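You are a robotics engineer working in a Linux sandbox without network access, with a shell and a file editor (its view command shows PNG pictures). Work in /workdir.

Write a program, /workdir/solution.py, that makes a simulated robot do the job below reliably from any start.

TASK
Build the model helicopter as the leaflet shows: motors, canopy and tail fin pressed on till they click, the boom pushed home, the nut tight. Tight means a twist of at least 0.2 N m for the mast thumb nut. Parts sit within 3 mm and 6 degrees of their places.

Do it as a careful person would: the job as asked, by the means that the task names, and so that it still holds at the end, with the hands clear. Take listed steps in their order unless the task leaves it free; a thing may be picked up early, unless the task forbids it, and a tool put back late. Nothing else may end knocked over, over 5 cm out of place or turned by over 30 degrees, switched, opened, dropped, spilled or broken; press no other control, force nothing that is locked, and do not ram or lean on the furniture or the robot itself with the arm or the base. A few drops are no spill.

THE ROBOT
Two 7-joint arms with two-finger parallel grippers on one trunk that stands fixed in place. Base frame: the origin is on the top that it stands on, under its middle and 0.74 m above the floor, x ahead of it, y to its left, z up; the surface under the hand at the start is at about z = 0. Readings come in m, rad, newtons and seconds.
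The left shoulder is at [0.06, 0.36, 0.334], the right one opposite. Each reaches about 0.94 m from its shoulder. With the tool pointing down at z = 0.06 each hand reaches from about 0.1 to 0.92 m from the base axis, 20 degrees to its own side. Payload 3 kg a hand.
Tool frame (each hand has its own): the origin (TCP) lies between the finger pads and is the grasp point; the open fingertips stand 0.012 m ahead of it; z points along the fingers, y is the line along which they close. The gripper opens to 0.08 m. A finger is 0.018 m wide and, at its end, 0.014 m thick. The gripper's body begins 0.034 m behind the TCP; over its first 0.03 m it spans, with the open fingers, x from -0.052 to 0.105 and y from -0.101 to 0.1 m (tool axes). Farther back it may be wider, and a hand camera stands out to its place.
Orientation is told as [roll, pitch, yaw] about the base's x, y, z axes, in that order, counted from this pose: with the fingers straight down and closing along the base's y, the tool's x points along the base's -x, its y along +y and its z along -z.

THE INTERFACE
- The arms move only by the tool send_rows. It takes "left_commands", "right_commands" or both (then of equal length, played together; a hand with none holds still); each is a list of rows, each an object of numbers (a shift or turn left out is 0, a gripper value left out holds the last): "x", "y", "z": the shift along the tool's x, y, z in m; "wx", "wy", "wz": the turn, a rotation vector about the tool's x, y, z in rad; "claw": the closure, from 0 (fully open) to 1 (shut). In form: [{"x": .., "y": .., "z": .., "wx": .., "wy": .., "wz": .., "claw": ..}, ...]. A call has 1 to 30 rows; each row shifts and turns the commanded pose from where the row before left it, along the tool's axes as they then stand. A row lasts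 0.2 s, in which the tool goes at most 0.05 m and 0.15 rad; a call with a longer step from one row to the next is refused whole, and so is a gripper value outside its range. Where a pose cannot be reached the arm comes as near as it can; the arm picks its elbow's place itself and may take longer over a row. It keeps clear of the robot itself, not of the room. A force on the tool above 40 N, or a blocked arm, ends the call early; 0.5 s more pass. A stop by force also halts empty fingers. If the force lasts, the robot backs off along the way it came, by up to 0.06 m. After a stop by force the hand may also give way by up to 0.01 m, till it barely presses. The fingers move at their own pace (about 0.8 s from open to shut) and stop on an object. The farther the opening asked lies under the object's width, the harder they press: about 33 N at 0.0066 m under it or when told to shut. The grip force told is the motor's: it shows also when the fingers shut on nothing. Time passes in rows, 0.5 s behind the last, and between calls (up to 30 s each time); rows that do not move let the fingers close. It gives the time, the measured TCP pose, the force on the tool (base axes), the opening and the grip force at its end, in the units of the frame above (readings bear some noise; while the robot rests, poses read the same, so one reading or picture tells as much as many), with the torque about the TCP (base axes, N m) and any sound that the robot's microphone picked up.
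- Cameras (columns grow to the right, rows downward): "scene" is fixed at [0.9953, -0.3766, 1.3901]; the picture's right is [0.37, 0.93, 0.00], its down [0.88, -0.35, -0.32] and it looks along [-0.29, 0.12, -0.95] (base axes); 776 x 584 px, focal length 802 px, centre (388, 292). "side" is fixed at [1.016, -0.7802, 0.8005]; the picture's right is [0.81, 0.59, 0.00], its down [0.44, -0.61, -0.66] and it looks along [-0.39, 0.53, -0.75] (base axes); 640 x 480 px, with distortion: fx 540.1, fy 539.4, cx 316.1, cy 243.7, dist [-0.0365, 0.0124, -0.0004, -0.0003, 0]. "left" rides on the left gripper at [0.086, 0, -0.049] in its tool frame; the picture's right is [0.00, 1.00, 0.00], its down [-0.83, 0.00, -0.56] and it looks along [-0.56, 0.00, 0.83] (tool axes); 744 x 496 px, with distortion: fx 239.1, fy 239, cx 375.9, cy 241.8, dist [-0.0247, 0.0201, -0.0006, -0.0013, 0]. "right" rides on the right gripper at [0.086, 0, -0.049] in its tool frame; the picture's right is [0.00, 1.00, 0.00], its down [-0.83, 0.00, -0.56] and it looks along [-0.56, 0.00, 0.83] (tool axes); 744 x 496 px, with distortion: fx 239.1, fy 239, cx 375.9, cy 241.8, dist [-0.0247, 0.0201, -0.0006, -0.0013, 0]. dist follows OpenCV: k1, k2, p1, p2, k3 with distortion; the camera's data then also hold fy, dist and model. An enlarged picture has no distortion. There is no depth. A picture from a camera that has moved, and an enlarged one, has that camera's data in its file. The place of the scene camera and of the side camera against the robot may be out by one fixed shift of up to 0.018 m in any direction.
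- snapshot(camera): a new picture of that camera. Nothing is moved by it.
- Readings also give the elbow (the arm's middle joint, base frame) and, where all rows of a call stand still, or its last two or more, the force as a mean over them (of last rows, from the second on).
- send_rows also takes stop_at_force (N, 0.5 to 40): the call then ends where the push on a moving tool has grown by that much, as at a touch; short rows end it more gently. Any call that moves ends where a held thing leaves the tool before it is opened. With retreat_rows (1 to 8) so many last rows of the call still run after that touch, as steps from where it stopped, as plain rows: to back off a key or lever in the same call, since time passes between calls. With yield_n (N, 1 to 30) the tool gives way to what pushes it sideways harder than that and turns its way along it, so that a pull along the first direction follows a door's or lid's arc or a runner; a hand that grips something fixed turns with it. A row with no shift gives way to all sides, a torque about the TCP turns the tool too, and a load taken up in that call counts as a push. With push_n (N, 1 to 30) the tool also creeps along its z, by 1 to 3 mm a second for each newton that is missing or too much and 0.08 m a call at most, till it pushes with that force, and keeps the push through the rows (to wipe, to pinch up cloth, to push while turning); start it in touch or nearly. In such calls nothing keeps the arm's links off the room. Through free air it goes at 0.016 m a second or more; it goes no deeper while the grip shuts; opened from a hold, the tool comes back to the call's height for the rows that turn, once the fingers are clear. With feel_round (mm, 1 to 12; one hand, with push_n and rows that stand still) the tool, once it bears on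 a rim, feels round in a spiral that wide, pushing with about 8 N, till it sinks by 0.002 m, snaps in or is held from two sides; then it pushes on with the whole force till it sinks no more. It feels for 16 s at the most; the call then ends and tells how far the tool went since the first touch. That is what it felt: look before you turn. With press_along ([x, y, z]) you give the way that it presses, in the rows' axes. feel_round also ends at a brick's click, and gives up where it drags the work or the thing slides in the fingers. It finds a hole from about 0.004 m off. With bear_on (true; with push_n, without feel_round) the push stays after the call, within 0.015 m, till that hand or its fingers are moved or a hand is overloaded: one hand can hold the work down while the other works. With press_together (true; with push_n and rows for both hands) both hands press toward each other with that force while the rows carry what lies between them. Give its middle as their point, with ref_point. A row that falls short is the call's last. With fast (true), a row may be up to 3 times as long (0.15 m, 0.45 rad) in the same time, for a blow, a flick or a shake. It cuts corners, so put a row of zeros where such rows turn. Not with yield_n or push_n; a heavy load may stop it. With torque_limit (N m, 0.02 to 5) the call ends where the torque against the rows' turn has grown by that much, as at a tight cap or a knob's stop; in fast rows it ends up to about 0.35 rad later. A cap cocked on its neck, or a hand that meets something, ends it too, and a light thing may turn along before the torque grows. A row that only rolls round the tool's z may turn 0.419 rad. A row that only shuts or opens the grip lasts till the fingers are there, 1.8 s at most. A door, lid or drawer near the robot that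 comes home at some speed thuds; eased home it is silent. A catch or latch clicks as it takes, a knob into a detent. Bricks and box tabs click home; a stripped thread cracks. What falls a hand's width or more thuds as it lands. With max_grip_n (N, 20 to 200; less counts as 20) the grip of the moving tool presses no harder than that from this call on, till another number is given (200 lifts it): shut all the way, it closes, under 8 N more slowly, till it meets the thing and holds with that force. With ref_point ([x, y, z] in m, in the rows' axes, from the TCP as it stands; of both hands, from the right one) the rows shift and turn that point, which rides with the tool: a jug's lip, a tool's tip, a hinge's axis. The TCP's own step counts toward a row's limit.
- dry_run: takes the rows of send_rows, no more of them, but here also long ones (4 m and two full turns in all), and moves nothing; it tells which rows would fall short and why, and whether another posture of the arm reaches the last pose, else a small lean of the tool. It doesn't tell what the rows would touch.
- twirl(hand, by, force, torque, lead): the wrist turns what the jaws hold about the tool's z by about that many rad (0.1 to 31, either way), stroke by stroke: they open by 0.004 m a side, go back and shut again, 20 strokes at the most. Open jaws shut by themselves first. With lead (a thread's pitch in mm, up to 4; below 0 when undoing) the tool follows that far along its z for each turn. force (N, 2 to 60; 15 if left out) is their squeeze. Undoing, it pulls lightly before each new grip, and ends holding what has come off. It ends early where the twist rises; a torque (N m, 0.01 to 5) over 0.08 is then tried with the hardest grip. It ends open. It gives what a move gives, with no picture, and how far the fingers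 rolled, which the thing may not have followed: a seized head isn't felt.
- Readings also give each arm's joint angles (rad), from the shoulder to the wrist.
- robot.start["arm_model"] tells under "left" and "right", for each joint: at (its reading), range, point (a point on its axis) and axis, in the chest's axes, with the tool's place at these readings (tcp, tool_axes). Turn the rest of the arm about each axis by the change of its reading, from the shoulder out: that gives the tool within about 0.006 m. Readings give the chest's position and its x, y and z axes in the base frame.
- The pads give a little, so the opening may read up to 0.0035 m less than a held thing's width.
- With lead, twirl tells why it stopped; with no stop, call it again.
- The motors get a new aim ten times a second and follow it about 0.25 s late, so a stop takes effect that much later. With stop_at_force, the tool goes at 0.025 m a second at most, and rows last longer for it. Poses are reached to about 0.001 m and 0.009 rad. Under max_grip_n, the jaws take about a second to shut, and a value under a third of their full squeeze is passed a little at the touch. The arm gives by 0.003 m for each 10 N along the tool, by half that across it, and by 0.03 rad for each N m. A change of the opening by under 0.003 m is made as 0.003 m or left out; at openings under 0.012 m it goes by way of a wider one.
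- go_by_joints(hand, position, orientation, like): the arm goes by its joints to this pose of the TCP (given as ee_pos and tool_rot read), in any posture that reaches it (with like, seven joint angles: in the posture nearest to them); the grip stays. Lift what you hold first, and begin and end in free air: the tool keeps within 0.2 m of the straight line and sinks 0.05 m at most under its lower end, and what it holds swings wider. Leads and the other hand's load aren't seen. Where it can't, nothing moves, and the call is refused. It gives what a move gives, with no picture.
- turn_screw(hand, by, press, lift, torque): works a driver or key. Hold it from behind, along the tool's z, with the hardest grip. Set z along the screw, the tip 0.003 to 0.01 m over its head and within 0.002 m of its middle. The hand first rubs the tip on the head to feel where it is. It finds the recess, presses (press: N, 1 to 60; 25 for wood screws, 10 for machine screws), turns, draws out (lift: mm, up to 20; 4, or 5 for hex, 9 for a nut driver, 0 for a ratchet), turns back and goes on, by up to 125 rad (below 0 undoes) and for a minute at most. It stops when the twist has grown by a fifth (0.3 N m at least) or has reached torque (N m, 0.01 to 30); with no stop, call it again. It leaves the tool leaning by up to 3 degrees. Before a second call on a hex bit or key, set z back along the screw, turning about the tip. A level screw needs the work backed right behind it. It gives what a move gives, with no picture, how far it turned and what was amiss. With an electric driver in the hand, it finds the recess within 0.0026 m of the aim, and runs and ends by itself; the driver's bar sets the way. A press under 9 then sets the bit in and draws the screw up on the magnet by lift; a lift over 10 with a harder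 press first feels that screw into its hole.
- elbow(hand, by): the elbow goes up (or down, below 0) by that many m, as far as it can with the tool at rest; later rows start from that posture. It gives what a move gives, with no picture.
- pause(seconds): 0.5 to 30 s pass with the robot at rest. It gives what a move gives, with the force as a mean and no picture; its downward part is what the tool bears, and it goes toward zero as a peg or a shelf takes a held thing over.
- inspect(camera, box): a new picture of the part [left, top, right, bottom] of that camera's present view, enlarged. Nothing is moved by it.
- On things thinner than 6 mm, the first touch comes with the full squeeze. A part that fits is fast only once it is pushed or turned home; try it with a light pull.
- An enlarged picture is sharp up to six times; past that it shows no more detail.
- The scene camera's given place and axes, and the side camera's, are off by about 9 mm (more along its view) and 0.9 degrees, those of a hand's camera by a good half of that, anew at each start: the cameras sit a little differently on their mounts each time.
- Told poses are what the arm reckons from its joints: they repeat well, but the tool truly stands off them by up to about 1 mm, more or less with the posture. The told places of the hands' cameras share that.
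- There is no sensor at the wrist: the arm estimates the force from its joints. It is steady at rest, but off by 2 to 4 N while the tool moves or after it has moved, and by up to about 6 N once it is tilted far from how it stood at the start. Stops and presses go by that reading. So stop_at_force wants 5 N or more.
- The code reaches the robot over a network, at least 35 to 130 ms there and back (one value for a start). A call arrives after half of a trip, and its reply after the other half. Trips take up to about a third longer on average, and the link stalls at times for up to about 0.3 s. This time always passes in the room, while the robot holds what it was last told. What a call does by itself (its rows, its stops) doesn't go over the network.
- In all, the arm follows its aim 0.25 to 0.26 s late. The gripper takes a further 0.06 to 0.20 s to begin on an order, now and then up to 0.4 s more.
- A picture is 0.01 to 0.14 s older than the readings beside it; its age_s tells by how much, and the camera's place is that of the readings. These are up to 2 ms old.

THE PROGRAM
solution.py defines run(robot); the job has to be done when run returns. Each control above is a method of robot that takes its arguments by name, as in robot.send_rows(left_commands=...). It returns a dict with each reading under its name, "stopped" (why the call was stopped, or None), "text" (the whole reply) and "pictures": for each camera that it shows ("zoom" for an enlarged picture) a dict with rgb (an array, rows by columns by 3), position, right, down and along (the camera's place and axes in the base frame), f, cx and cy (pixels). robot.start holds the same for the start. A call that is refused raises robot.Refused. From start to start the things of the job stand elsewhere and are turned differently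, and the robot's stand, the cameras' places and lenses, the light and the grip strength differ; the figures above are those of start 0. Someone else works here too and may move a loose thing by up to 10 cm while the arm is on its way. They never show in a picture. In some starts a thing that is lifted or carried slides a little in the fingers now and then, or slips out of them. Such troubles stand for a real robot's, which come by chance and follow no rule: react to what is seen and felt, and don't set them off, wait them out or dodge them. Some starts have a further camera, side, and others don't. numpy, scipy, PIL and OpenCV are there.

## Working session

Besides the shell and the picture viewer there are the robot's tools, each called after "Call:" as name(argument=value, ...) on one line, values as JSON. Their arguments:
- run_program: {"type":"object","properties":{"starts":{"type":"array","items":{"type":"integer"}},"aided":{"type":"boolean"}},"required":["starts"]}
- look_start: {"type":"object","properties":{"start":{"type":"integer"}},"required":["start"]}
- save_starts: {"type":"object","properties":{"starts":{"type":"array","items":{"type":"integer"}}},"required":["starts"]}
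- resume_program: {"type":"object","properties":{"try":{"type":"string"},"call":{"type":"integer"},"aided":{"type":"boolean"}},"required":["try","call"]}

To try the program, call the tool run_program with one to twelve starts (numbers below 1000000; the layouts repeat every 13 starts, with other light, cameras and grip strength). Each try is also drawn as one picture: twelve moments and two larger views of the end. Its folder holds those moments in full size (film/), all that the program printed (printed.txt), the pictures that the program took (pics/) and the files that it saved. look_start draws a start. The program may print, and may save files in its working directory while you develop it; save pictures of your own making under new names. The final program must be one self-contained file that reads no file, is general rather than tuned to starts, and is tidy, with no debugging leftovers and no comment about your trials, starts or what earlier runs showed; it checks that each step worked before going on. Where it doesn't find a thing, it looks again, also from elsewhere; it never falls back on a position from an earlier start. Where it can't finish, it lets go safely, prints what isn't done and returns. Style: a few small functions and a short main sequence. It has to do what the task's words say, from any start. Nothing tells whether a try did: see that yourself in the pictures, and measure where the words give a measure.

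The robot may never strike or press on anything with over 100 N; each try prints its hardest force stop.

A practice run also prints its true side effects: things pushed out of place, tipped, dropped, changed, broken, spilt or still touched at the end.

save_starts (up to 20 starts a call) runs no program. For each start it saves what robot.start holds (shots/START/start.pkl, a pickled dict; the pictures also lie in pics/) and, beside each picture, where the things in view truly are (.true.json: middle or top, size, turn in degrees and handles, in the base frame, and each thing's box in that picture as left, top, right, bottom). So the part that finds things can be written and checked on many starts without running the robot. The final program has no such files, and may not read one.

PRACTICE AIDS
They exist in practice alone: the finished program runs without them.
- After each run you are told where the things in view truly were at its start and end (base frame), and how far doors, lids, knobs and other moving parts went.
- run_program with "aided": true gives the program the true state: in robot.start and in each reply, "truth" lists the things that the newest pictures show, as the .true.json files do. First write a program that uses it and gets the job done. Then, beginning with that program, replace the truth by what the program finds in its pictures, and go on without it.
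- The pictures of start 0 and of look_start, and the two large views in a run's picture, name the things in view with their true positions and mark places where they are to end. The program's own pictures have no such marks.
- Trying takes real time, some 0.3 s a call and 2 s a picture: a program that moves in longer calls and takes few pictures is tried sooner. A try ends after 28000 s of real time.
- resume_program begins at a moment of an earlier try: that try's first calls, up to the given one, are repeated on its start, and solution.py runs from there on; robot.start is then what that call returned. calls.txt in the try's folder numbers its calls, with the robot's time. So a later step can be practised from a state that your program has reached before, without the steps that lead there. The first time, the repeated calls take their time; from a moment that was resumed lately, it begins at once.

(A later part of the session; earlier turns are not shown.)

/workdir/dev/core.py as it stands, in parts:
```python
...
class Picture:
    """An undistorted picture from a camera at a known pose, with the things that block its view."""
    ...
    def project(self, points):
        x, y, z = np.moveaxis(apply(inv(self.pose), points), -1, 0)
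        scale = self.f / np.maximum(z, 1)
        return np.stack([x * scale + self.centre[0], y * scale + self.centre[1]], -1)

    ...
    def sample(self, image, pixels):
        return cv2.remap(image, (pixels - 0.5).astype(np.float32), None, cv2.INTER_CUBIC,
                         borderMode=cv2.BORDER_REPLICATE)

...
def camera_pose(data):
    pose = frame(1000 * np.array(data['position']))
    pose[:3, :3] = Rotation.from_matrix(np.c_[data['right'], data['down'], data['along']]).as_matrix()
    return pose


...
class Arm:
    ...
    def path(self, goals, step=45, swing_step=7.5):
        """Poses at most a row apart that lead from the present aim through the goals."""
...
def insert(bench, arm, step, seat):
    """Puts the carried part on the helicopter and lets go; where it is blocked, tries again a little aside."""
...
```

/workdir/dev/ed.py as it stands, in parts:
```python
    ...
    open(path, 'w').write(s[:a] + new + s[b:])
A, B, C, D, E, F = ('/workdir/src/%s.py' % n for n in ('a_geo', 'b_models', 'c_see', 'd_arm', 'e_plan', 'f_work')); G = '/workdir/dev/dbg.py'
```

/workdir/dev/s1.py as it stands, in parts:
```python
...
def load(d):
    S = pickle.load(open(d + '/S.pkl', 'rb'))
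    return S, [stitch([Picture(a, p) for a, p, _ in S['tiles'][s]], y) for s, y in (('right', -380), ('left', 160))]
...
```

Call:
run_program(starts=[700,701,702,703,704,705,706,707,708,709], aided=false)

```text
start 700: the program ran to its end; ended at 1002 s after 627 calls; force stops 0; side effects: none; picture: runs/031_start700/film.png
truly, at the start (base frame, m): helicopter chassis middle [0.526, -0.276, 0.104], turned 90.0 degrees; flight battery middle [0.445, -0.429, 0.019], turned 94.0 degrees; white main gear middle [0.474, 0.138, 0.016], turned 90.0 degrees; grey main gear middle [0.577, 0.137, 0.016], turned 90.0 degrees; swash plate middle [0.666, -0.226, 0.016], turned 90.0 degrees; mast sleeve middle [0.667, -0.166, 0.022], turned 90.0 degrees; black rotor middle [0.553, -0.623, 0.017], turned 180.0 degrees; yellow rotor middle [0.554, -0.563, 0.017], turned 180.0 degrees; balance bar middle [0.534, -0.507, 0.016], turned 90.0 degrees; tail boom middle [0.674, 0.059, 0.03], turned 90.0 degrees; red motor middle [0.665, -0.346, 0.026], turned 90.0 degrees; blue motor middle [0.666, -0.291, 0.033], turned 90.0 degrees; helicopter canopy middle [0.655, -0.434, 0.031], turned 90.0 degrees; mast thumb nut middle [0.667, -0.111, 0.019], turned 90.0 degrees; tail fin middle [0.593, 0.046, 0.03], turned 90.0 degrees; helicopter leaflet middle [0.228, -0.293, 0.133], turned 92.0 degrees
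truly, at the end (base frame, m): helicopter chassis middle [0.516, -0.271, 0.104], turned 87.0 degrees; flight battery middle [0.513, -0.338, 0.051], turned 87.0 degrees; white main gear middle [0.516, -0.261, 0.078], turned 86.0 degrees; grey main gear middle [0.516, -0.261, 0.092], turned 131.0 degrees; swash plate middle [0.516, -0.261, 0.105], turned 86.0 degrees; mast sleeve middle [0.516, -0.26, 0.141], turned 87.0 degrees; black rotor middle [0.516, -0.26, 0.12], turned -93.0 degrees; yellow rotor middle [0.516, -0.26, 0.162], turned -93.0 degrees; balance bar middle [0.516, -0.26, 0.177], turned 87.0 degrees; tail boom middle [0.522, -0.11, 0.053], turned 88.0 degrees; red motor middle [0.515, -0.296, 0.059], turned 43.0 degrees; blue motor middle [0.518, -0.224, 0.065], turned -138.0 degrees; helicopter canopy middle [0.512, -0.353, 0.063], turned 88.0 degrees; mast thumb nut middle [0.517, -0.26, 0.196], turned 137.0 degrees; tail fin middle [0.524, -0.018, 0.074], turned 88.0 degrees; helicopter leaflet middle [0.228, -0.293, 0.133], turned 92.0 degrees

start 701: the program ran to its end; ended at 1094 s after 667 calls; force stops 0; side effects: none; picture: runs/031_start701/film.png
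truly, at the start (base frame, m): helicopter chassis middle [0.513, -0.267, 0.104], turned 90.0 degrees; flight battery middle [0.434, -0.422, 0.019], turned 94.0 degrees; white main gear middle [0.454, 0.145, 0.016], turned 90.0 degrees; grey main gear middle [0.557, 0.146, 0.016], turned 90.0 degrees; swash plate middle [0.653, -0.215, 0.016], turned 90.0 degrees; mast sleeve middle [0.652, -0.155, 0.022], turned 90.0 degrees; black rotor middle [0.546, -0.614, 0.017], turned -180.0 degrees; yellow rotor middle [0.546, -0.554, 0.017], turned -180.0 degrees; balance bar middle [0.525, -0.498, 0.016], turned 90.0 degrees; tail boom middle [0.655, 0.07, 0.03], turned 90.0 degrees; red motor middle [0.654, -0.335, 0.026], turned 90.0 degrees; blue motor middle [0.653, -0.28, 0.033], turned 90.0 degrees; helicopter canopy middle [0.644, -0.423, 0.031], turned 90.0 degrees; mast thumb nut middle [0.652, -0.1, 0.019], turned 90.0 degrees; tail fin middle [0.575, 0.055, 0.03], turned 90.0 degrees; helicopter leaflet middle [0.246, -0.292, 0.133], turned 86.0 degrees
truly, at the end (base frame, m): helicopter chassis middle [0.501, -0.268, 0.104], turned 86.0 degrees; flight battery middle [0.496, -0.334, 0.051], turned 87.0 degrees; white main gear middle [0.502, -0.257, 0.078], turned 87.0 degrees; grey main gear middle [0.502, -0.257, 0.092], turned 132.0 degrees; swash plate middle [0.502, -0.257, 0.105], turned 86.0 degrees; mast sleeve middle [0.502, -0.257, 0.141], turned 86.0 degrees; black rotor middle [0.502, -0.257, 0.12], turned -94.0 degrees; yellow rotor middle [0.502, -0.257, 0.162], turned 87.0 degrees; balance bar middle [0.502, -0.257, 0.177], turned 87.0 degrees; tail boom middle [0.51, -0.106, 0.053], turned 87.0 degrees; red motor middle [0.499, -0.293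, 0.059], turned 43.0 degrees; blue motor middle [0.504, -0.221, 0.065], turned -139.0 degrees; helicopter canopy middle [0.495, -0.349, 0.063], turned 86.0 degrees; mast thumb nut middle [0.501, -0.257, 0.196], turned 94.0 degrees; tail fin middle [0.514, -0.014, 0.074], turned 88.0 degrees; helicopter leaflet middle [0.246, -0.292, 0.133], turned 86.0 degrees

start 702: the program ran to its end; ended at 1015 s after 645 calls; force stops 0; side effects: none; picture: runs/031_start702/film.png
truly, at the start (base frame, m): helicopter chassis middle [0.502, -0.273, 0.104], turned 90.0 degrees; flight battery middle [0.422, -0.427, 0.019], turned 94.0 degrees; white main gear middle [0.447, 0.14, 0.016], turned 90.0 degrees; grey main gear middle [0.55, 0.14, 0.016], turned 90.0 degrees; swash plate middle [0.642, -0.222, 0.016], turned 90.0 degrees; mast sleeve middle [0.642, -0.162, 0.022], turned 90.0 degrees; black rotor middle [0.532, -0.62, 0.017], turned -180.0 degrees; yellow rotor middle [0.532, -0.56, 0.017], turned -180.0 degrees; balance bar middle [0.512, -0.504, 0.016], turned 90.0 degrees; tail boom middle [0.647, 0.063, 0.03], turned 90.0 degrees; red motor middle [0.642, -0.342, 0.026], turned 90.0 degrees; blue motor middle [0.642, -0.287, 0.033], turned 90.0 degrees; helicopter canopy middle [0.632, -0.43, 0.031], turned 90.0 degrees; mast thumb nut middle [0.642, -0.107, 0.019], turned 90.0 degrees; tail fin middle [0.567, 0.049, 0.03], turned 90.0 degrees; helicopter leaflet middle [0.237, -0.28, 0.133], turned 92.0 degrees
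truly, at the end (base frame, m): helicopter chassis middle [0.494, -0.282, 0.104], turned 85.0 degrees; flight battery middle [0.488, -0.348, 0.051], turned 85.0 degrees; white main gear middle [0.495, -0.272, 0.078], turned 86.0 degrees; grey main gear middle [0.495, -0.272, 0.092], turned 131.0 degrees; swash plate middle [0.495, -0.272, 0.105], turned 85.0 degrees; mast sleeve middle [0.495, -0.272, 0.141], turned 85.0 degrees; black rotor middle [0.495, -0.272, 0.12], turned -95.0 degrees; yellow rotor middle [0.495, -0.272, 0.162], turned 86.0 degrees; balance bar middle [0.495, -0.272, 0.177], turned 81.0 degrees; tail boom middle [0.506, -0.122, 0.053], turned 86.0 degrees; red motor middle [0.492, -0.307, 0.059], turned 41.0 degrees; blue motor middle [0.498, -0.236, 0.065], turned -140.0 degrees; helicopter canopy middle [0.487, -0.364, 0.063], turned 85.0 degrees; mast thumb nut middle [0.495, -0.271, 0.196], turned 44.0 degrees; tail fin middle [0.513, -0.03, 0.074], turned 86.0 degrees; helicopter leaflet middle [0.237, -0.28, 0.133], turned 92.0 degrees

start 703: the program ran to its end; ended at 967 s after 634 calls; force stops 0; side effects: none; picture: runs/031_start703/film.png
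truly, at the start (base frame, m): helicopter chassis middle [0.517, -0.26, 0.104], turned 91.0 degrees; flight battery middle [0.439, -0.415, 0.019], turned 95.0 degrees; white main gear middle [0.456, 0.152, 0.016], turned 91.0 degrees; grey main gear middle [0.559, 0.153, 0.016], turned 91.0 degrees; swash plate middle [0.656, -0.207, 0.016], turned 91.0 degrees; mast sleeve middle [0.655, -0.147, 0.022], turned 91.0 degrees; black rotor middle [0.552, -0.607, 0.017], turned -179.0 degrees; yellow rotor middle [0.551, -0.547, 0.017], turned -179.0 degrees; balance bar middle [0.53, -0.491, 0.016], turned 91.0 degrees; tail boom middle [0.657, 0.078, 0.03], turned 91.0 degrees; red motor middle [0.658, -0.327, 0.026], turned 91.0 degrees; blue motor middle [0.657, -0.272, 0.033], turned 91.0 degrees; helicopter canopy middle [0.649, -0.415, 0.031], turned 91.0 degrees; mast thumb nut middle [0.654, -0.092, 0.019], turned 91.0 degrees; tail fin middle [0.577, 0.063, 0.03], turned 91.0 degrees; helicopter leaflet middle [0.237, -0.276, 0.133], turned 89.0 degrees
truly, at the end (base frame, m): helicopter chassis middle [0.508, -0.261, 0.104], turned 88.0 degrees; flight battery middle [0.507, -0.327, 0.051], turned 88.0 degrees; white main gear middle [0.508, -0.25, 0.078], turned 89.0 degrees; grey main gear middle [0.508, -0.25, 0.092], turned 134.0 degrees; swash plate middle [0.509, -0.25, 0.105], turned 88.0 degrees; mast sleeve middle [0.508, -0.25, 0.141], turned 87.0 degrees; black rotor middle [0.509, -0.25, 0.12], turned -92.0 degrees; yellow rotor middle [0.509, -0.25, 0.162], turned -92.0 degrees; balance bar middle [0.508, -0.25, 0.177], turned 88.0 degrees; tail boom middle [0.512, -0.099, 0.053], turned 89.0 degrees; red motor middle [0.508, -0.286,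 0.059], turned 44.0 degrees; blue motor middle [0.51, -0.214, 0.065], turned -135.0 degrees; helicopter canopy middle [0.506, -0.343, 0.063], turned 89.0 degrees; mast thumb nut middle [0.509, -0.25, 0.196], turned 96.0 degrees; tail fin middle [0.513, -0.008, 0.074], turned 89.0 degrees

start 704: the program ran to its end; ended at 1237 s after 791 calls; force stops 0; side effects: none; picture: runs/031_start704/film.png
truly, at the start (base frame, m): helicopter chassis middle [0.565, -0.214, 0.104], turned 91.0 degrees; flight battery middle [0.487, -0.368, 0.019], turned 95.0 degrees; white main gear middle [0.506, 0.199, 0.016], turned 91.0 degrees; grey main gear middle [0.609, 0.2, 0.016], turned 91.0 degrees; swash plate middle [0.705, -0.161, 0.016], turned 91.0 degrees; mast sleeve middle [0.704, -0.101, 0.022], turned 91.0 degrees; black rotor middle [0.599, -0.56, 0.017], turned -179.0 degrees; yellow rotor middle [0.599, -0.5, 0.017], turned -179.0 degrees; balance bar middle [0.578, -0.444, 0.016], turned 91.0 degrees; tail boom middle [0.707, 0.124, 0.03], turned 91.0 degrees; red motor middle [0.706, -0.281, 0.026], turned 91.0 degrees; blue motor middle [0.706, -0.226, 0.033], turned 91.0 degrees; helicopter canopy middle [0.697, -0.369, 0.031], turned 91.0 degrees; mast thumb nut middle [0.704, -0.046, 0.019], turned 91.0 degrees; tail fin middle [0.627, 0.109, 0.03], turned 91.0 degrees; helicopter leaflet middle [0.309, -0.269, 0.133], turned 90.0 degrees
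truly, at the end (base frame, m): helicopter chassis middle [0.557, -0.219, 0.104], turned 88.0 degrees; flight battery middle [0.555, -0.285, 0.051], turned 89.0 degrees; white main gear middle [0.557, -0.208, 0.078], turned 99.0 degrees; grey main gear middle [0.557, -0.208, 0.092], turned 89.0 degrees; swash plate middle [0.557, -0.208, 0.105], turned 89.0 degrees; mast sleeve middle [0.557, -0.208, 0.141], turned 88.0 degrees; black rotor middle [0.557, -0.208, 0.12], turned -92.0 degrees; yellow rotor middle [0.557, -0.208, 0.162], turned -91.0 degrees; balance bar middle [0.557, -0.208, 0.177], turned 88.0 degrees; tail boom middle [0.56, -0.058, 0.053], turned 89.0 degrees; red motor middle [0.556, -0.244, 0.059], turned 136.0 degrees; blue motor middle [0.558, -0.172, 0.065], turned -135.0 degrees; helicopter canopy middle [0.555, -0.301, 0.063], turned 89.0 degrees; mast thumb nut middle [0.557, -0.208, 0.196], turned -24.0 degrees; tail fin middle [0.561, 0.033, 0.074], turned 89.0 degrees; helicopter leaflet middle [0.309, -0.269, 0.133], turned 90.0 degrees

start 705: the program ran to its end; ended at 1019 s after 674 calls; force stops 0; side effects: none; picture: runs/031_start705/film.png
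truly, at the start (base frame, m): helicopter chassis middle [0.56, -0.211, 0.104], turned 90.0 degrees; flight battery middle [0.48, -0.365, 0.019], turned 94.0 degrees; white main gear middle [0.505, 0.202, 0.016], turned 90.0 degrees; grey main gear middle [0.608, 0.202, 0.016], turned 90.0 degrees; swash plate middle [0.7, -0.16, 0.016], turned 90.0 degrees; mast sleeve middle [0.7, -0.1, 0.022], turned 90.0 degrees; black rotor middle [0.59, -0.558, 0.017], turned -180.0 degrees; yellow rotor middle [0.59, -0.498, 0.017], turned -180.0 degrees; balance bar middle [0.57, -0.442, 0.016], turned 90.0 degrees; tail boom middle [0.705, 0.125, 0.03], turned 90.0 degrees; red motor middle [0.7, -0.28, 0.026], turned 90.0 degrees; blue motor middle [0.7, -0.225, 0.033], turned 90.0 degrees; helicopter canopy middle [0.69, -0.368, 0.031], turned 90.0 degrees; mast thumb nut middle [0.7, -0.045, 0.019], turned 90.0 degrees; tail fin middle [0.625, 0.111, 0.03], turned 90.0 degrees; helicopter leaflet middle [0.264, -0.253, 0.133], turned 82.0 degrees
truly, at the end (base frame, m): helicopter chassis middle [0.557, -0.218, 0.104], turned 87.0 degrees; flight battery middle [0.554, -0.284, 0.051], turned 87.0 degrees; white main gear middle [0.557, -0.207, 0.078], turned 94.0 degrees; grey main gear middle [0.557, -0.207, 0.092], turned 94.0 degrees; swash plate middle [0.557, -0.207, 0.105], turned 97.0 degrees; mast sleeve middle [0.557, -0.208, 0.141], turned 87.0 degrees; black rotor middle [0.557, -0.208, 0.12], turned -93.0 degrees; yellow rotor middle [0.557, -0.208, 0.162], turned -93.0 degrees; balance bar middle [0.557, -0.207, 0.177], turned 87.0 degrees; tail boom middle [0.562, -0.056, 0.053], turned 89.0 degrees; red motor middle [0.556, -0.243, 0.059], turned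 133.0 degrees; blue motor middle [0.559, -0.171, 0.065], turned -137.0 degrees; helicopter canopy middle [0.553, -0.3, 0.063], turned 88.0 degrees; mast thumb nut middle [0.557, -0.207, 0.196], turned 100.0 degrees; tail fin middle [0.565, 0.035, 0.074], turned 89.0 degrees

start 706: the program ran to its end; ended at 1023 s after 650 calls; force stops 0; side effects: none; picture: runs/031_start706/film.png
truly, at the start (base frame, m): helicopter chassis middle [0.56, -0.216, 0.104], turned 91.0 degrees; flight battery middle [0.483, -0.372, 0.019], turned 95.0 degrees; white main gear middle [0.498, 0.196, 0.016], turned 91.0 degrees; grey main gear middle [0.601, 0.198, 0.016], turned 91.0 degrees; swash plate middle [0.699, -0.162, 0.016], turned 91.0 degrees; mast sleeve middle [0.698, -0.102, 0.022], turned 91.0 degrees; black rotor middle [0.597, -0.562, 0.017], turned -179.0 degrees; yellow rotor middle [0.596, -0.502, 0.017], turned -179.0 degrees; balance bar middle [0.575, -0.447, 0.016], turned 91.0 degrees; tail boom middle [0.699, 0.123, 0.03], turned 91.0 degrees; red motor middle [0.702, -0.282, 0.026], turned 91.0 degrees; blue motor middle [0.701, -0.227, 0.033], turned 91.0 degrees; helicopter canopy middle [0.693, -0.371, 0.031], turned 91.0 degrees; mast thumb nut middle [0.697, -0.047, 0.019], turned 91.0 degrees; tail fin middle [0.619, 0.107, 0.03], turned 91.0 degrees; helicopter leaflet middle [0.282, -0.289, 0.133], turned 89.0 degrees
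truly, at the end (base frame, m): helicopter chassis middle [0.55, -0.217, 0.104], turned 88.0 degrees; flight battery middle [0.548, -0.283, 0.051], turned 88.0 degrees; white main gear middle [0.55, -0.206, 0.078], turned 89.0 degrees; grey main gear middle [0.55, -0.206, 0.092], turned 136.0 degrees; swash plate middle [0.55, -0.206, 0.105], turned 89.0 degrees; mast sleeve middle [0.55, -0.206, 0.141], turned 101.0 degrees; black rotor middle [0.55, -0.206, 0.12], turned -91.0 degrees; yellow rotor middle [0.55, -0.206, 0.162], turned -91.0 degrees; balance bar middle [0.55, -0.206, 0.177], turned 89.0 degrees; tail boom middle [0.553, -0.056, 0.053], turned 89.0 degrees; red motor middle [0.549, -0.242, 0.059], turned 134.0 degrees; blue motor middle [0.551, -0.17, 0.065], turned -136.0 degrees; helicopter canopy middle [0.548, -0.299, 0.063], turned 88.0 degrees; mast thumb nut middle [0.55, -0.206, 0.196], turned 97.0 degrees; tail fin middle [0.554, 0.035, 0.074], turned 90.0 degrees; helicopter leaflet middle [0.282, -0.289, 0.133], turned 89.0 degrees

start 707: the program ran to its end; ended at 974 s after 642 calls; force stops 0; side effects: none; picture: runs/031_start707/film.png
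truly, at the start (base frame, m): helicopter chassis middle [0.565, -0.208, 0.104], turned 91.0 degrees; flight battery middle [0.487, -0.363, 0.019], turned 95.0 degrees; white main gear middle [0.504, 0.205, 0.016], turned 91.0 degrees; grey main gear middle [0.607, 0.206, 0.016], turned 91.0 degrees; swash plate middle [0.704, -0.155, 0.016], turned 91.0 degrees; mast sleeve middle [0.703, -0.095, 0.022], turned 91.0 degrees; black rotor middle [0.599, -0.554, 0.017], turned -179.0 degrees; yellow rotor middle [0.599, -0.494, 0.017], turned -179.0 degrees; balance bar middle [0.578, -0.439, 0.016], turned 91.0 degrees; tail boom middle [0.705, 0.13, 0.03], turned 91.0 degrees; red motor middle [0.706, -0.275, 0.026], turned 91.0 degrees; blue motor middle [0.705, -0.22, 0.033], turned 91.0 degrees; helicopter canopy middle [0.697, -0.363, 0.031], turned 91.0 degrees; mast thumb nut middle [0.703, -0.04, 0.019], turned 91.0 degrees; tail fin middle [0.626, 0.115, 0.03], turned 91.0 degrees; helicopter leaflet middle [0.267, -0.278, 0.133], turned 87.0 degrees
truly, at the end (base frame, m): helicopter chassis middle [0.555, -0.213, 0.104], turned 88.0 degrees; flight battery middle [0.553, -0.279, 0.051], turned 89.0 degrees; white main gear middle [0.555, -0.202, 0.078], turned 89.0 degrees; grey main gear middle [0.555, -0.202, 0.092], turned 134.0 degrees; swash plate middle [0.555, -0.202, 0.105], turned 88.0 degrees; mast sleeve middle [0.555, -0.202, 0.141], turned 89.0 degrees; black rotor middle [0.555, -0.202, 0.12], turned -93.0 degrees; yellow rotor middle [0.555, -0.202, 0.162], turned -92.0 degrees; balance bar middle [0.555, -0.202, 0.177], turned 87.0 degrees; tail boom middle [0.558, -0.052, 0.053], turned 89.0 degrees; red motor middle [0.554, -0.238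, 0.059], turned 134.0 degrees; blue motor middle [0.556, -0.166, 0.065], turned -136.0 degrees; helicopter canopy middle [0.552, -0.295, 0.063], turned 88.0 degrees; mast thumb nut middle [0.555, -0.202, 0.196], turned 95.0 degrees; tail fin middle [0.559, 0.04, 0.074], turned 90.0 degrees; helicopter leaflet middle [0.267, -0.278, 0.133], turned 87.0 degrees

start 708: the program ran to its end; ended at 1068 s after 664 calls; force stops 0; side effects: none; picture: runs/031_start708/film.png
truly, at the start (base frame, m): helicopter chassis middle [0.51, -0.261, 0.104], turned 90.0 degrees; flight battery middle [0.43, -0.415, 0.019], turned 94.0 degrees; white main gear middle [0.455, 0.152, 0.016], turned 90.0 degrees; grey main gear middle [0.558, 0.152, 0.016], turned 90.0 degrees; swash plate middle [0.65, -0.21, 0.016], turned 90.0 degrees; mast sleeve middle [0.65, -0.15, 0.022], turned 90.0 degrees; black rotor middle [0.54, -0.608, 0.017], turned -180.0 degrees; yellow rotor middle [0.54, -0.548, 0.017], turned -180.0 degrees; balance bar middle [0.52, -0.492, 0.016], turned 90.0 degrees; tail boom middle [0.655, 0.075, 0.03], turned 90.0 degrees; red motor middle [0.65, -0.33, 0.026], turned 90.0 degrees; blue motor middle [0.65, -0.275, 0.033], turned 90.0 degrees; helicopter canopy middle [0.64, -0.418, 0.031], turned 90.0 degrees; mast thumb nut middle [0.65, -0.095, 0.019], turned 90.0 degrees; tail fin middle [0.575, 0.061, 0.03], turned 90.0 degrees; helicopter project board middle [0.54, -0.22, 0.011], turned 90.0 degrees
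truly, at the end (base frame, m): helicopter chassis middle [0.498, -0.262, 0.104], turned 88.0 degrees; flight battery middle [0.495, -0.328, 0.051], turned 88.0 degrees; white main gear middle [0.498, -0.251, 0.078], turned 88.0 degrees; grey main gear middle [0.498, -0.251, 0.092], turned 133.0 degrees; swash plate middle [0.498, -0.251, 0.105], turned 88.0 degrees; mast sleeve middle [0.498, -0.251, 0.141], turned 83.0 degrees; black rotor middle [0.498, -0.251, 0.12], turned -91.0 degrees; yellow rotor middle [0.498, -0.251, 0.162], turned 89.0 degrees; balance bar middle [0.498, -0.251, 0.177], turned 89.0 degrees; tail boom middle [0.503, -0.101, 0.053], turned 89.0 degrees; red motor middle [0.497, -0.287, 0.059], turned 42.0 degrees; blue motor middle [0.499, -0.215, 0.065], turned -128.0 degrees; helicopter canopy middle [0.494, -0.344, 0.063], turned 87.0 degrees; mast thumb nut middle [0.498, -0.251, 0.196], turned 95.0 degrees; tail fin middle [0.505, -0.009, 0.074], turned 89.0 degrees; helicopter leaflet middle [0.261, -0.275, 0.133], turned 89.0 degrees

start 709: the program ran to its end; ended at 1046 s after 666 calls; force stops 0; side effects: none; picture: runs/031_start709/film.png
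truly, at the start (base frame, m): helicopter chassis middle [0.508, -0.273, 0.104], turned 90.0 degrees; flight battery middle [0.428, -0.427, 0.019], turned 94.0 degrees; white main gear middle [0.451, 0.14, 0.016], turned 90.0 degrees; grey main gear middle [0.554, 0.14, 0.016], turned 90.0 degrees; swash plate middle [0.648, -0.221, 0.016], turned 90.0 degrees; mast sleeve middle [0.647, -0.161, 0.022], turned 90.0 degrees; black rotor middle [0.539, -0.62, 0.017], turned -180.0 degrees; yellow rotor middle [0.539, -0.56, 0.017], turned -180.0 degrees; balance bar middle [0.519, -0.504, 0.016], turned 90.0 degrees; tail boom middle [0.652, 0.064, 0.03], turned 90.0 degrees; red motor middle [0.648, -0.341, 0.026], turned 90.0 degrees; blue motor middle [0.648, -0.286, 0.033], turned 90.0 degrees; helicopter canopy middle [0.638, -0.429, 0.031], turned 90.0 degrees; mast thumb nut middle [0.647, -0.106, 0.019], turned 90.0 degrees; tail fin middle [0.572, 0.05, 0.03], turned 90.0 degrees; helicopter leaflet middle [0.238, -0.276, 0.133], turned 89.0 degrees
truly, at the end (base frame, m): helicopter chassis middle [0.496, -0.271, 0.104], turned 87.0 degrees; flight battery middle [0.492, -0.337, 0.051], turned 87.0 degrees; white main gear middle [0.497, -0.26, 0.078], turned 86.0 degrees; grey main gear middle [0.496, -0.26, 0.092], turned 133.0 degrees; swash plate middle [0.496, -0.26, 0.105], turned 88.0 degrees; mast sleeve middle [0.496, -0.26, 0.141], turned 87.0 degrees; black rotor middle [0.496, -0.26, 0.12], turned -93.0 degrees; yellow rotor middle [0.496, -0.26, 0.162], turned 87.0 degrees; balance bar middle [0.496, -0.26, 0.177], turned 87.0 degrees; tail boom middle [0.503, -0.11, 0.053], turned 88.0 degrees; red motor middle [0.494, -0.296, 0.059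], turned 42.0 degrees; blue motor middle [0.498, -0.224, 0.065], turned -139.0 degrees; helicopter canopy middle [0.491, -0.353, 0.063], turned 87.0 degrees; mast thumb nut middle [0.496, -0.26, 0.196], turned 97.0 degrees; tail fin middle [0.506, -0.018, 0.074], turned 88.0 degrees
```

```bash
cd /workdir; md5sum solution.py; ls runs/031_start705; ls runs/031_start705/pics | wc -l; cat runs/031_start70*/printed.txt | head; ls runs/031_start705/pics | head -8; cat runs/031_start705/calls.txt | awk '{print $4}' | sort | uniq -c; ls runs/031_start705/pics/*true* 2>/dev/null | head -3
```

```text
a3de2b0c70d8de171089e47061fb01c1  solution.py
calls.txt
film
film.png
pics
printed.txt
solution.py
242
000_left.json
000_left.png
000_right.json
000_right.png
000_scene.json
000_scene.png
000_side.json
000_side.png
     26 dry_run
    117 inspect
    528 send_rows
      3 twirl
```

View /workdir/runs/031_start705/film.png

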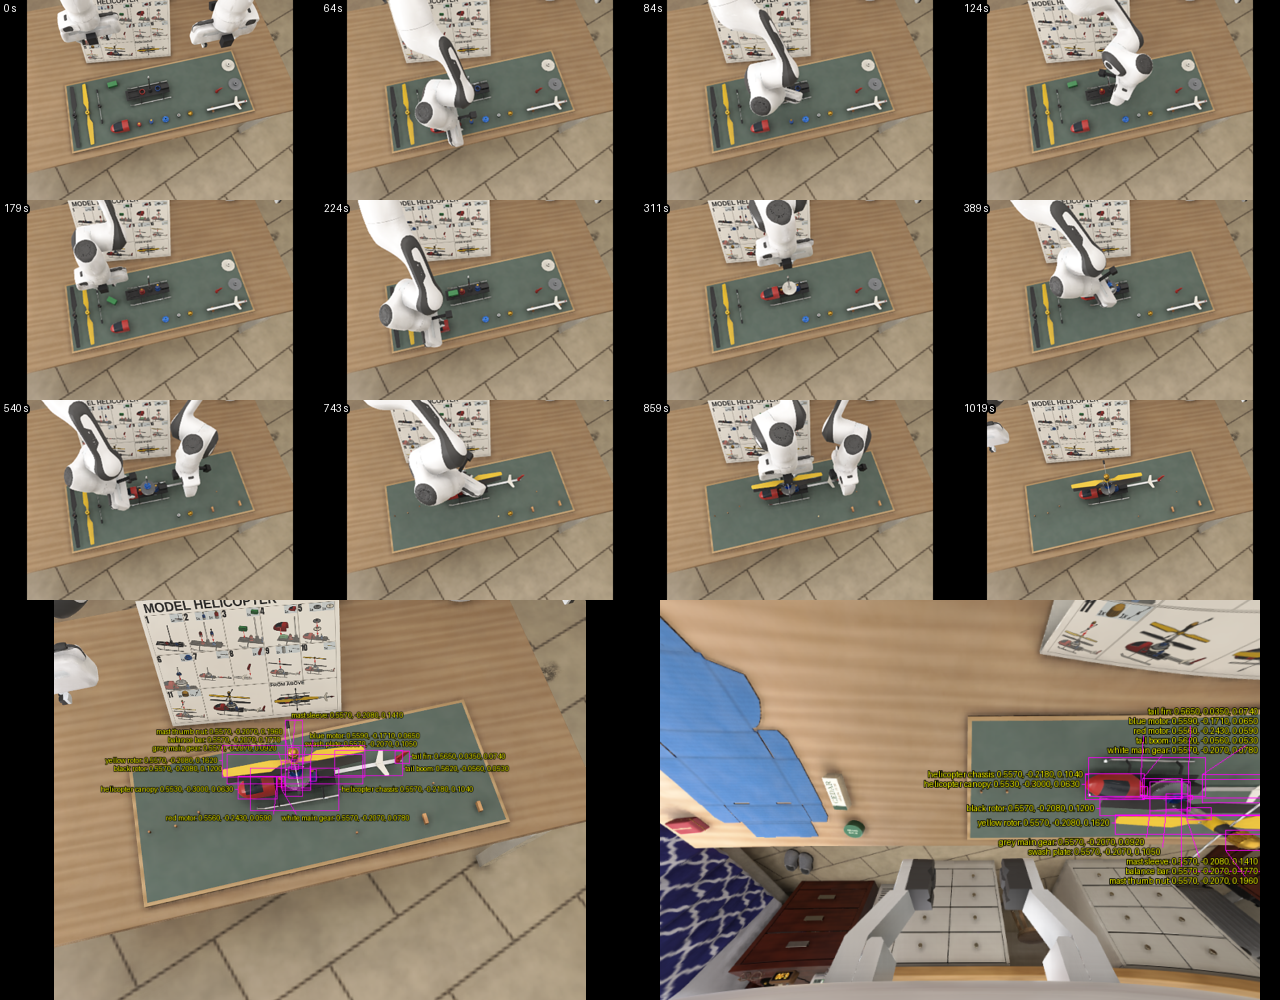

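View /workdir/runs/031_start702/film.png

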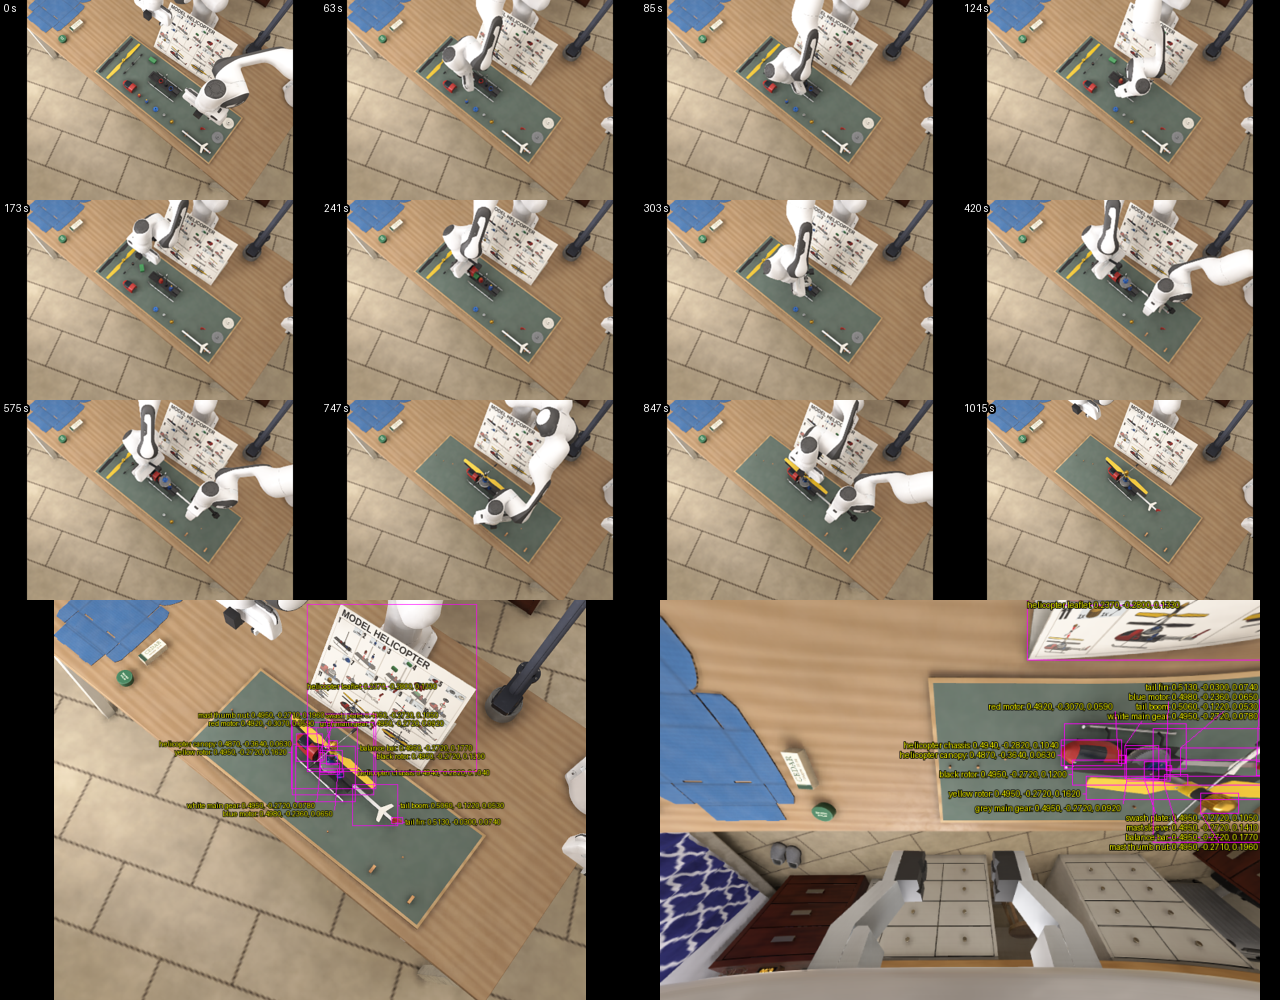

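```bash
cd /workdir; cat > dev/m2.py <<'E'
import sys,glob,json,cv2,numpy as np
run=sys.argv[1]; a,b=int(sys.argv[2]),int(sys.argv[3]); cols=int(sys.argv[4]) if len(sys.argv)>4 else 6
fs=sorted(glob.glob(f'/workdir/runs/{run}/pics/*_zoom.png'))
ims=[]; w=1500//cols
for k,f in list(enumerate(fs))[a:b]:
    im=cv2.resize(cv2.imread(f),(w,w*2//3),interpolation=cv2.INTER_AREA); cv2.putText(im,f'{k}:'+f.split('/')[-1][:3],(3,14),0,.5,(0,255,255),1); ims.append(im)
while len(ims)%cols: ims.append(ims[0]*0)
cv2.imwrite('/workdir/m.png',np.vstack([np.hstack(ims[i:i+cols]) for i in range(0,len(ims),cols)])); print(len(fs))
E
python3 dev/m2.py 031_start705 42 84 7; grep -n inspect runs/031_start705/calls.txt | sed -n '43,84p' | awk -F'[: ]+' '{printf "%d:%s@%s ", NR+41,$2,$3}'
```

```text
117
42:196@253.8 43:209@268.8 44:210@269.2 45:214@276.0 46:224@291.1 47:225@291.6 48:227@293.3 49:238@311.5 50:239@312.1 51:245@323.6 52:253@336.1 53:254@336.7 54:256@338.5 55:267@359.7 56:268@360.3 57:270@362.8 58:274@368.6 59:281@378.3 60:282@378.9 61:284@380.5 62:291@395.7 63:292@396.3 64:298@405.4 65:308@421.1 66:321@433.2 67:322@433.8 68:324@435.6 69:349@463.3 70:391@511.1 71:392@511.8 72:396@520.8 73:400@525.6 74:411@541.7 75:423@553.1 76:424@553.4 77:426@555.3 78:441@568.8 79:471@603.0 80:472@603.3 81:478@613.8 82:485@625.5 83:486@626.4 
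```

View /workdir/m.png

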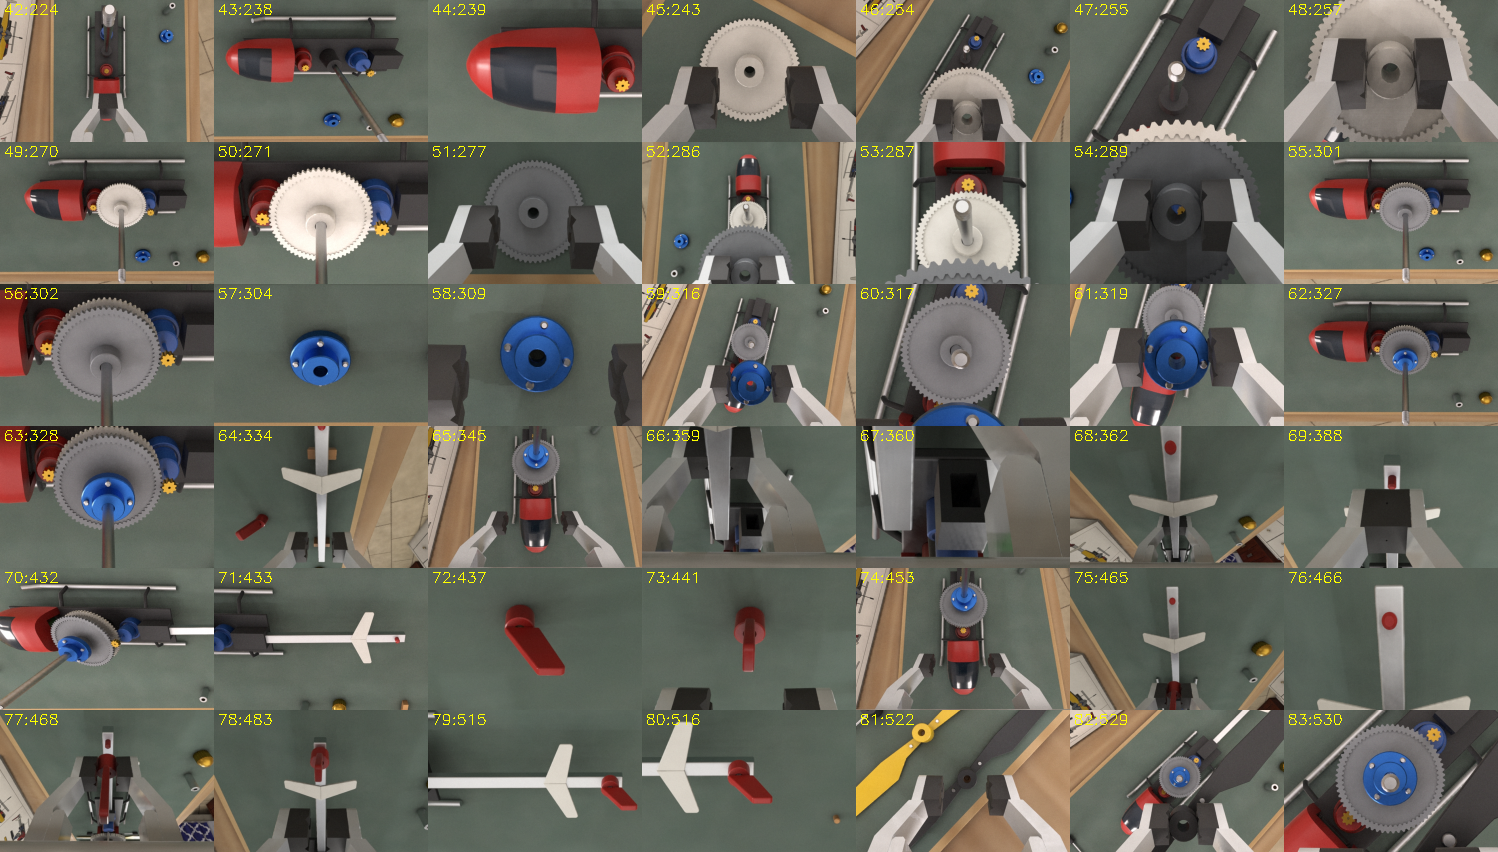

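```bash
cd /workdir; cat > dev/m3.py <<'E'
import sys,glob,json,cv2,numpy as np
sys.path.insert(0,'/workdir/dev'); from core import *
# top-down rectification at a height, round the mast
run=sys.argv[1]; z=float(sys.argv[2]); x,y=float(sys.argv[3]),float(sys.argv[4]); R=float(sys.argv[5])
fs=sorted(glob.glob(f'/workdir/runs/{run}/pics/*_zoom.png')); ims=[]
for k in map(int,sys.argv[6:]):
    j=json.load(open(fs[k][:-3]+'json')); j['rgb']=cv2.imread(fs[k]); p=Picture(j,camera_pose(j))
    g=np.mgrid[-R:R:490j,-R:R:490j].transpose(1,2,0); pts=np.dstack([g+(x,y),np.full((490,490),z)])
    im=p.sample(p.rgb,p.project(pts)); cv2.putText(im,str(k),(3,20),0,.7,(0,255,255),2); ims.append(im)
while len(ims)%3: ims.append(ims[0]*0)
cv2.imwrite('/workdir/m.png',np.vstack([np.hstack(ims[i:i+3]) for i in range(0,len(ims),3)]))
E
python3 dev/m3.py 031_start705 106 559 -203 60 63 65 70 74 82 83
```

```text
(no output)
```

View /workdir/m.png

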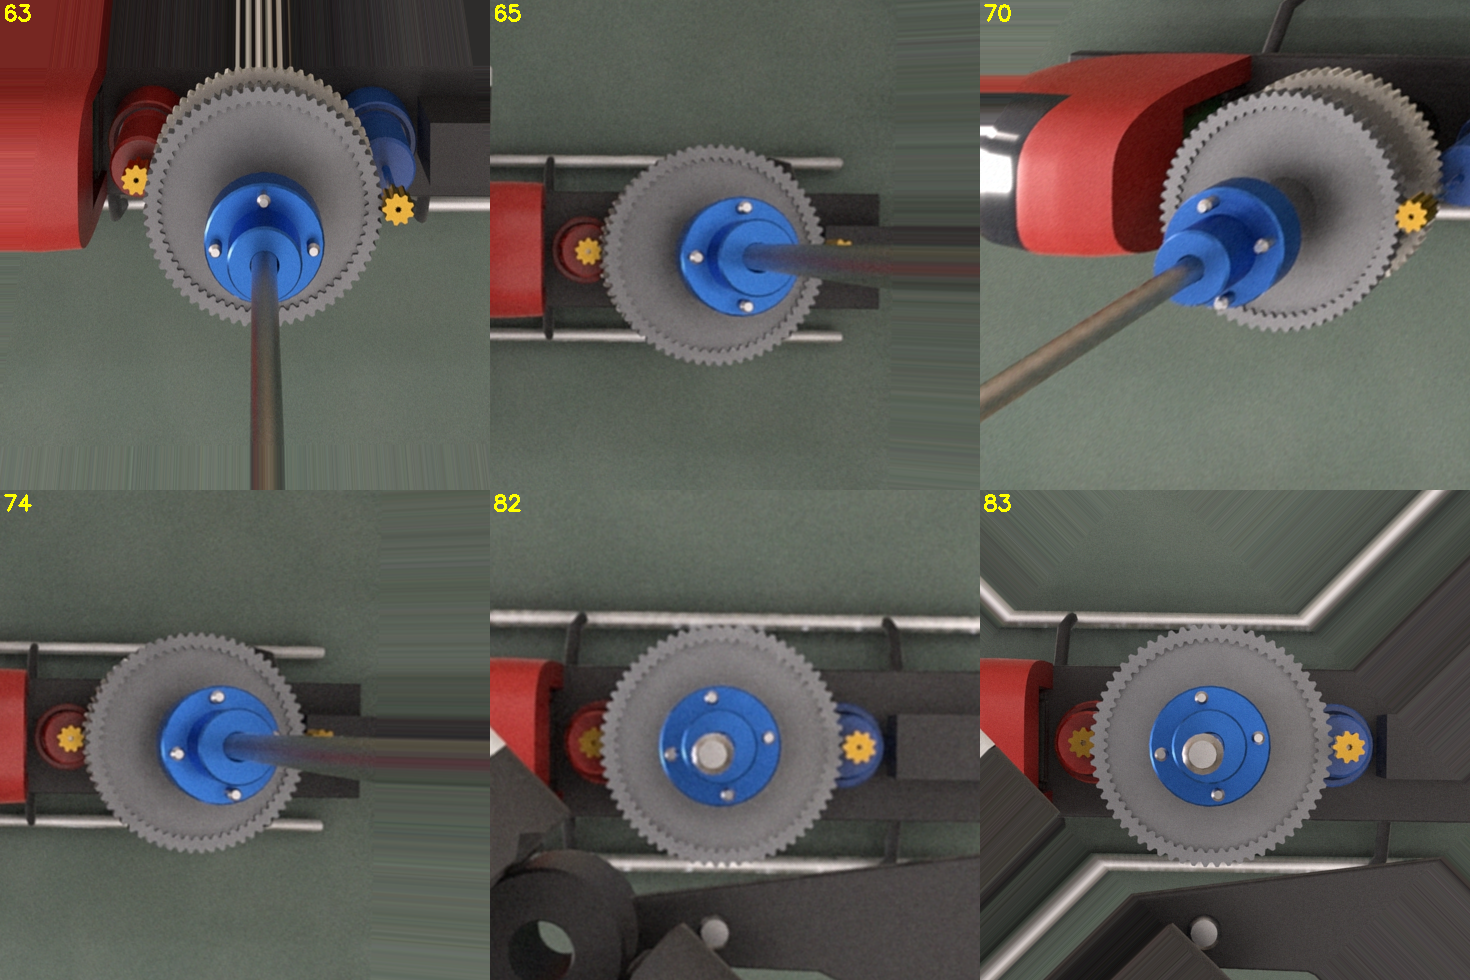

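```bash
cd /workdir; python3 dev/m2.py 031_start702 96 120 6; grep -n inspect runs/031_start702/calls.txt | sed -n '97,120p' | awk -F'[: ]+' '{printf "%d:%s@%s ", NR+95,$2,$3}'; tail -60 runs/031_start702/calls.txt | awk '{printf "%s:%s:%s ",$1,$2,substr($4,1,4)}'
```

```text
116
96:511@688.3 97:521@703.8 98:522@705.2 99:526@710.0 100:536@723.3 101:537@724.8 102:539@726.4 103:546@737.5 104:547@739.1 105:551@744.4 106:565@763.4 107:575@774.1 108:576@775.6 109:578@777.6 110:592@791.2 111:601@849.6 112:608@908.6 113:615@974.4 114:642@1009.1 115:643@1010.8 586:786.5:send 587:787.9:send 588:788.0:dry_ 589:788.9:send 590:790.1:send 591:791.1:send 592:791.2:insp 593:792.6:send 594:794.8:send 595:795.6:send 596:796.5:send 597:797.3:send 598:846.8:twir 599:848.2:send 600:849.5:send 601:849.6:insp 602:851.1:send 603:853.3:send 604:854.1:send 605:905.8:twir 606:907.2:send 607:908.5:send 608:908.6:insp 609:910.1:send 610:912.4:send 611:913.2:send 612:971.3:twir 613:973.0:send 614:974.3:send 615:974.4:insp 616:975.9:send 617:978.1:send 618:978.9:send 619:979.7:send 620:980.5:send 621:981.3:send 622:982.1:send 623:983.1:send 624:987.1:send 625:988.1:send 626:989.5:send 627:990.5:send 628:992.3:send 629:993.4:send 630:994.1:send 631:995.4:send 632:996.4:send 633:997.4:send 634:998.2:send 635:999.6:send 636:1000.4:send 637:1001.4:send 638:1002.8:send 639:1004.4:send 640:1007.8:send 641:1009.0:send 642:1009.1:insp 643:1010.8:insp 644:1011.9:send 645:1014.8:send 
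```

View /workdir/m.png

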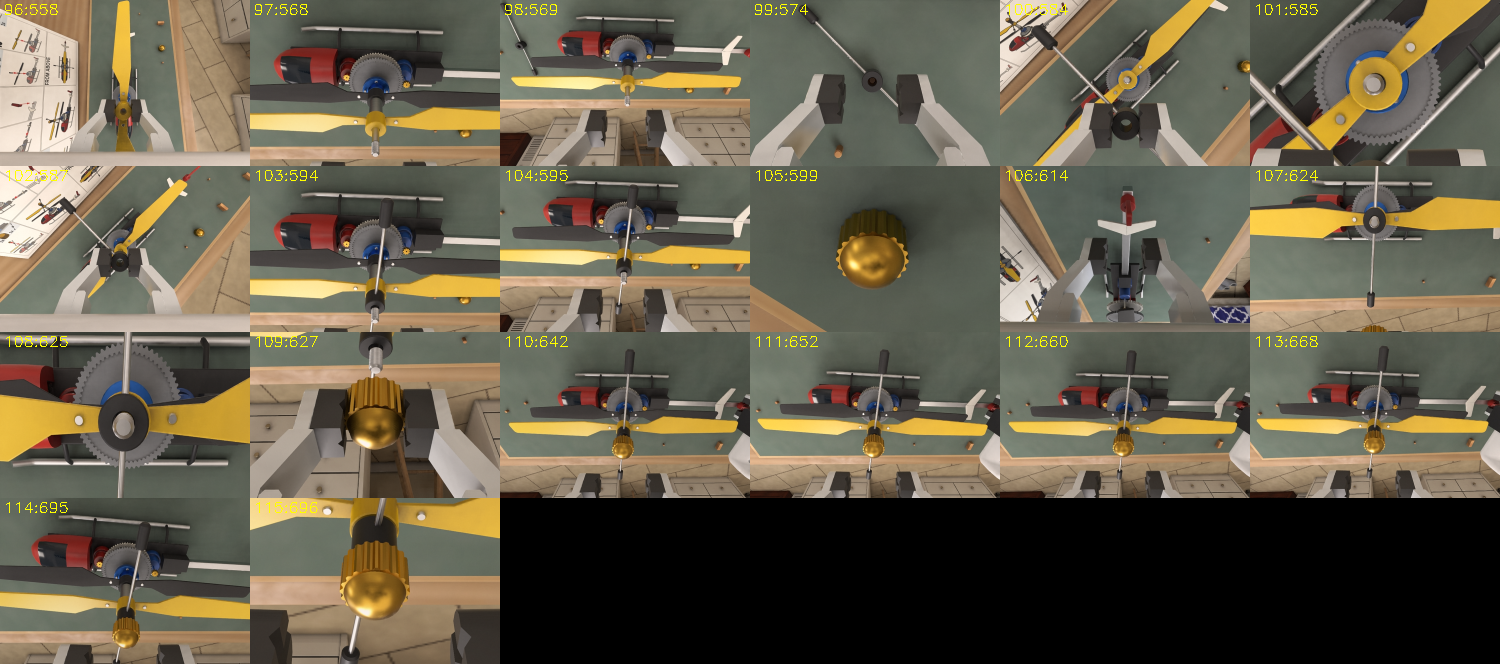

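```bash
cd /workdir; python3 dev/m3.py 031_start702 174 497 -272 100 103 104 107 110 113 114; for r in runs/030_*; do echo $r $(grep -A3 "===== nut" $r/log.txt | head -0) $(grep -n "TRUTH" $r/log.txt | sed -n '$p' | cut -c1-10) $(grep "fit.*seen_in_place.* balance bar" $r/log.txt | tail -1 | sed 's/.* d \[//; s/\].*//'); done
```

```text
runs/030_start600 269: 661 -0.01 -0.06 -0.56 -0.02 0.03 0.62
runs/030_start601 288: 678 1 -0.09 -0.05 -0.48 0.04 -0.01 -0.04
runs/030_start602 270: 655 1 -0.15 0.1 0. -0.05 -0.06 -0.23
runs/030_start603 272: 658 1 0.07 0.03 -0.73 -0.1 -0.01 -0.2
runs/030_start604 274: 649 1 0.06 0.23 -0.26 -0.1 0.09 -0.47
runs/030_start605 267: 636 0.02 -0.18 -0.63 0.11 0.06 -0.16
runs/030_start606 299: 702 1 -0.11 -0.41 -1.17 0.07 -0.03 0.41
runs/030_start607 290: 668 1 -0.07 0.25 -1.1 -0.15 -0.02 0.15
runs/030_start608 311: 727 1 -0. -0.25 -0.67 -0.03 0.06 0.57
runs/030_start609 267: 634 -0.03 -0.06 -0.62 0.02 0.06 -1.
```

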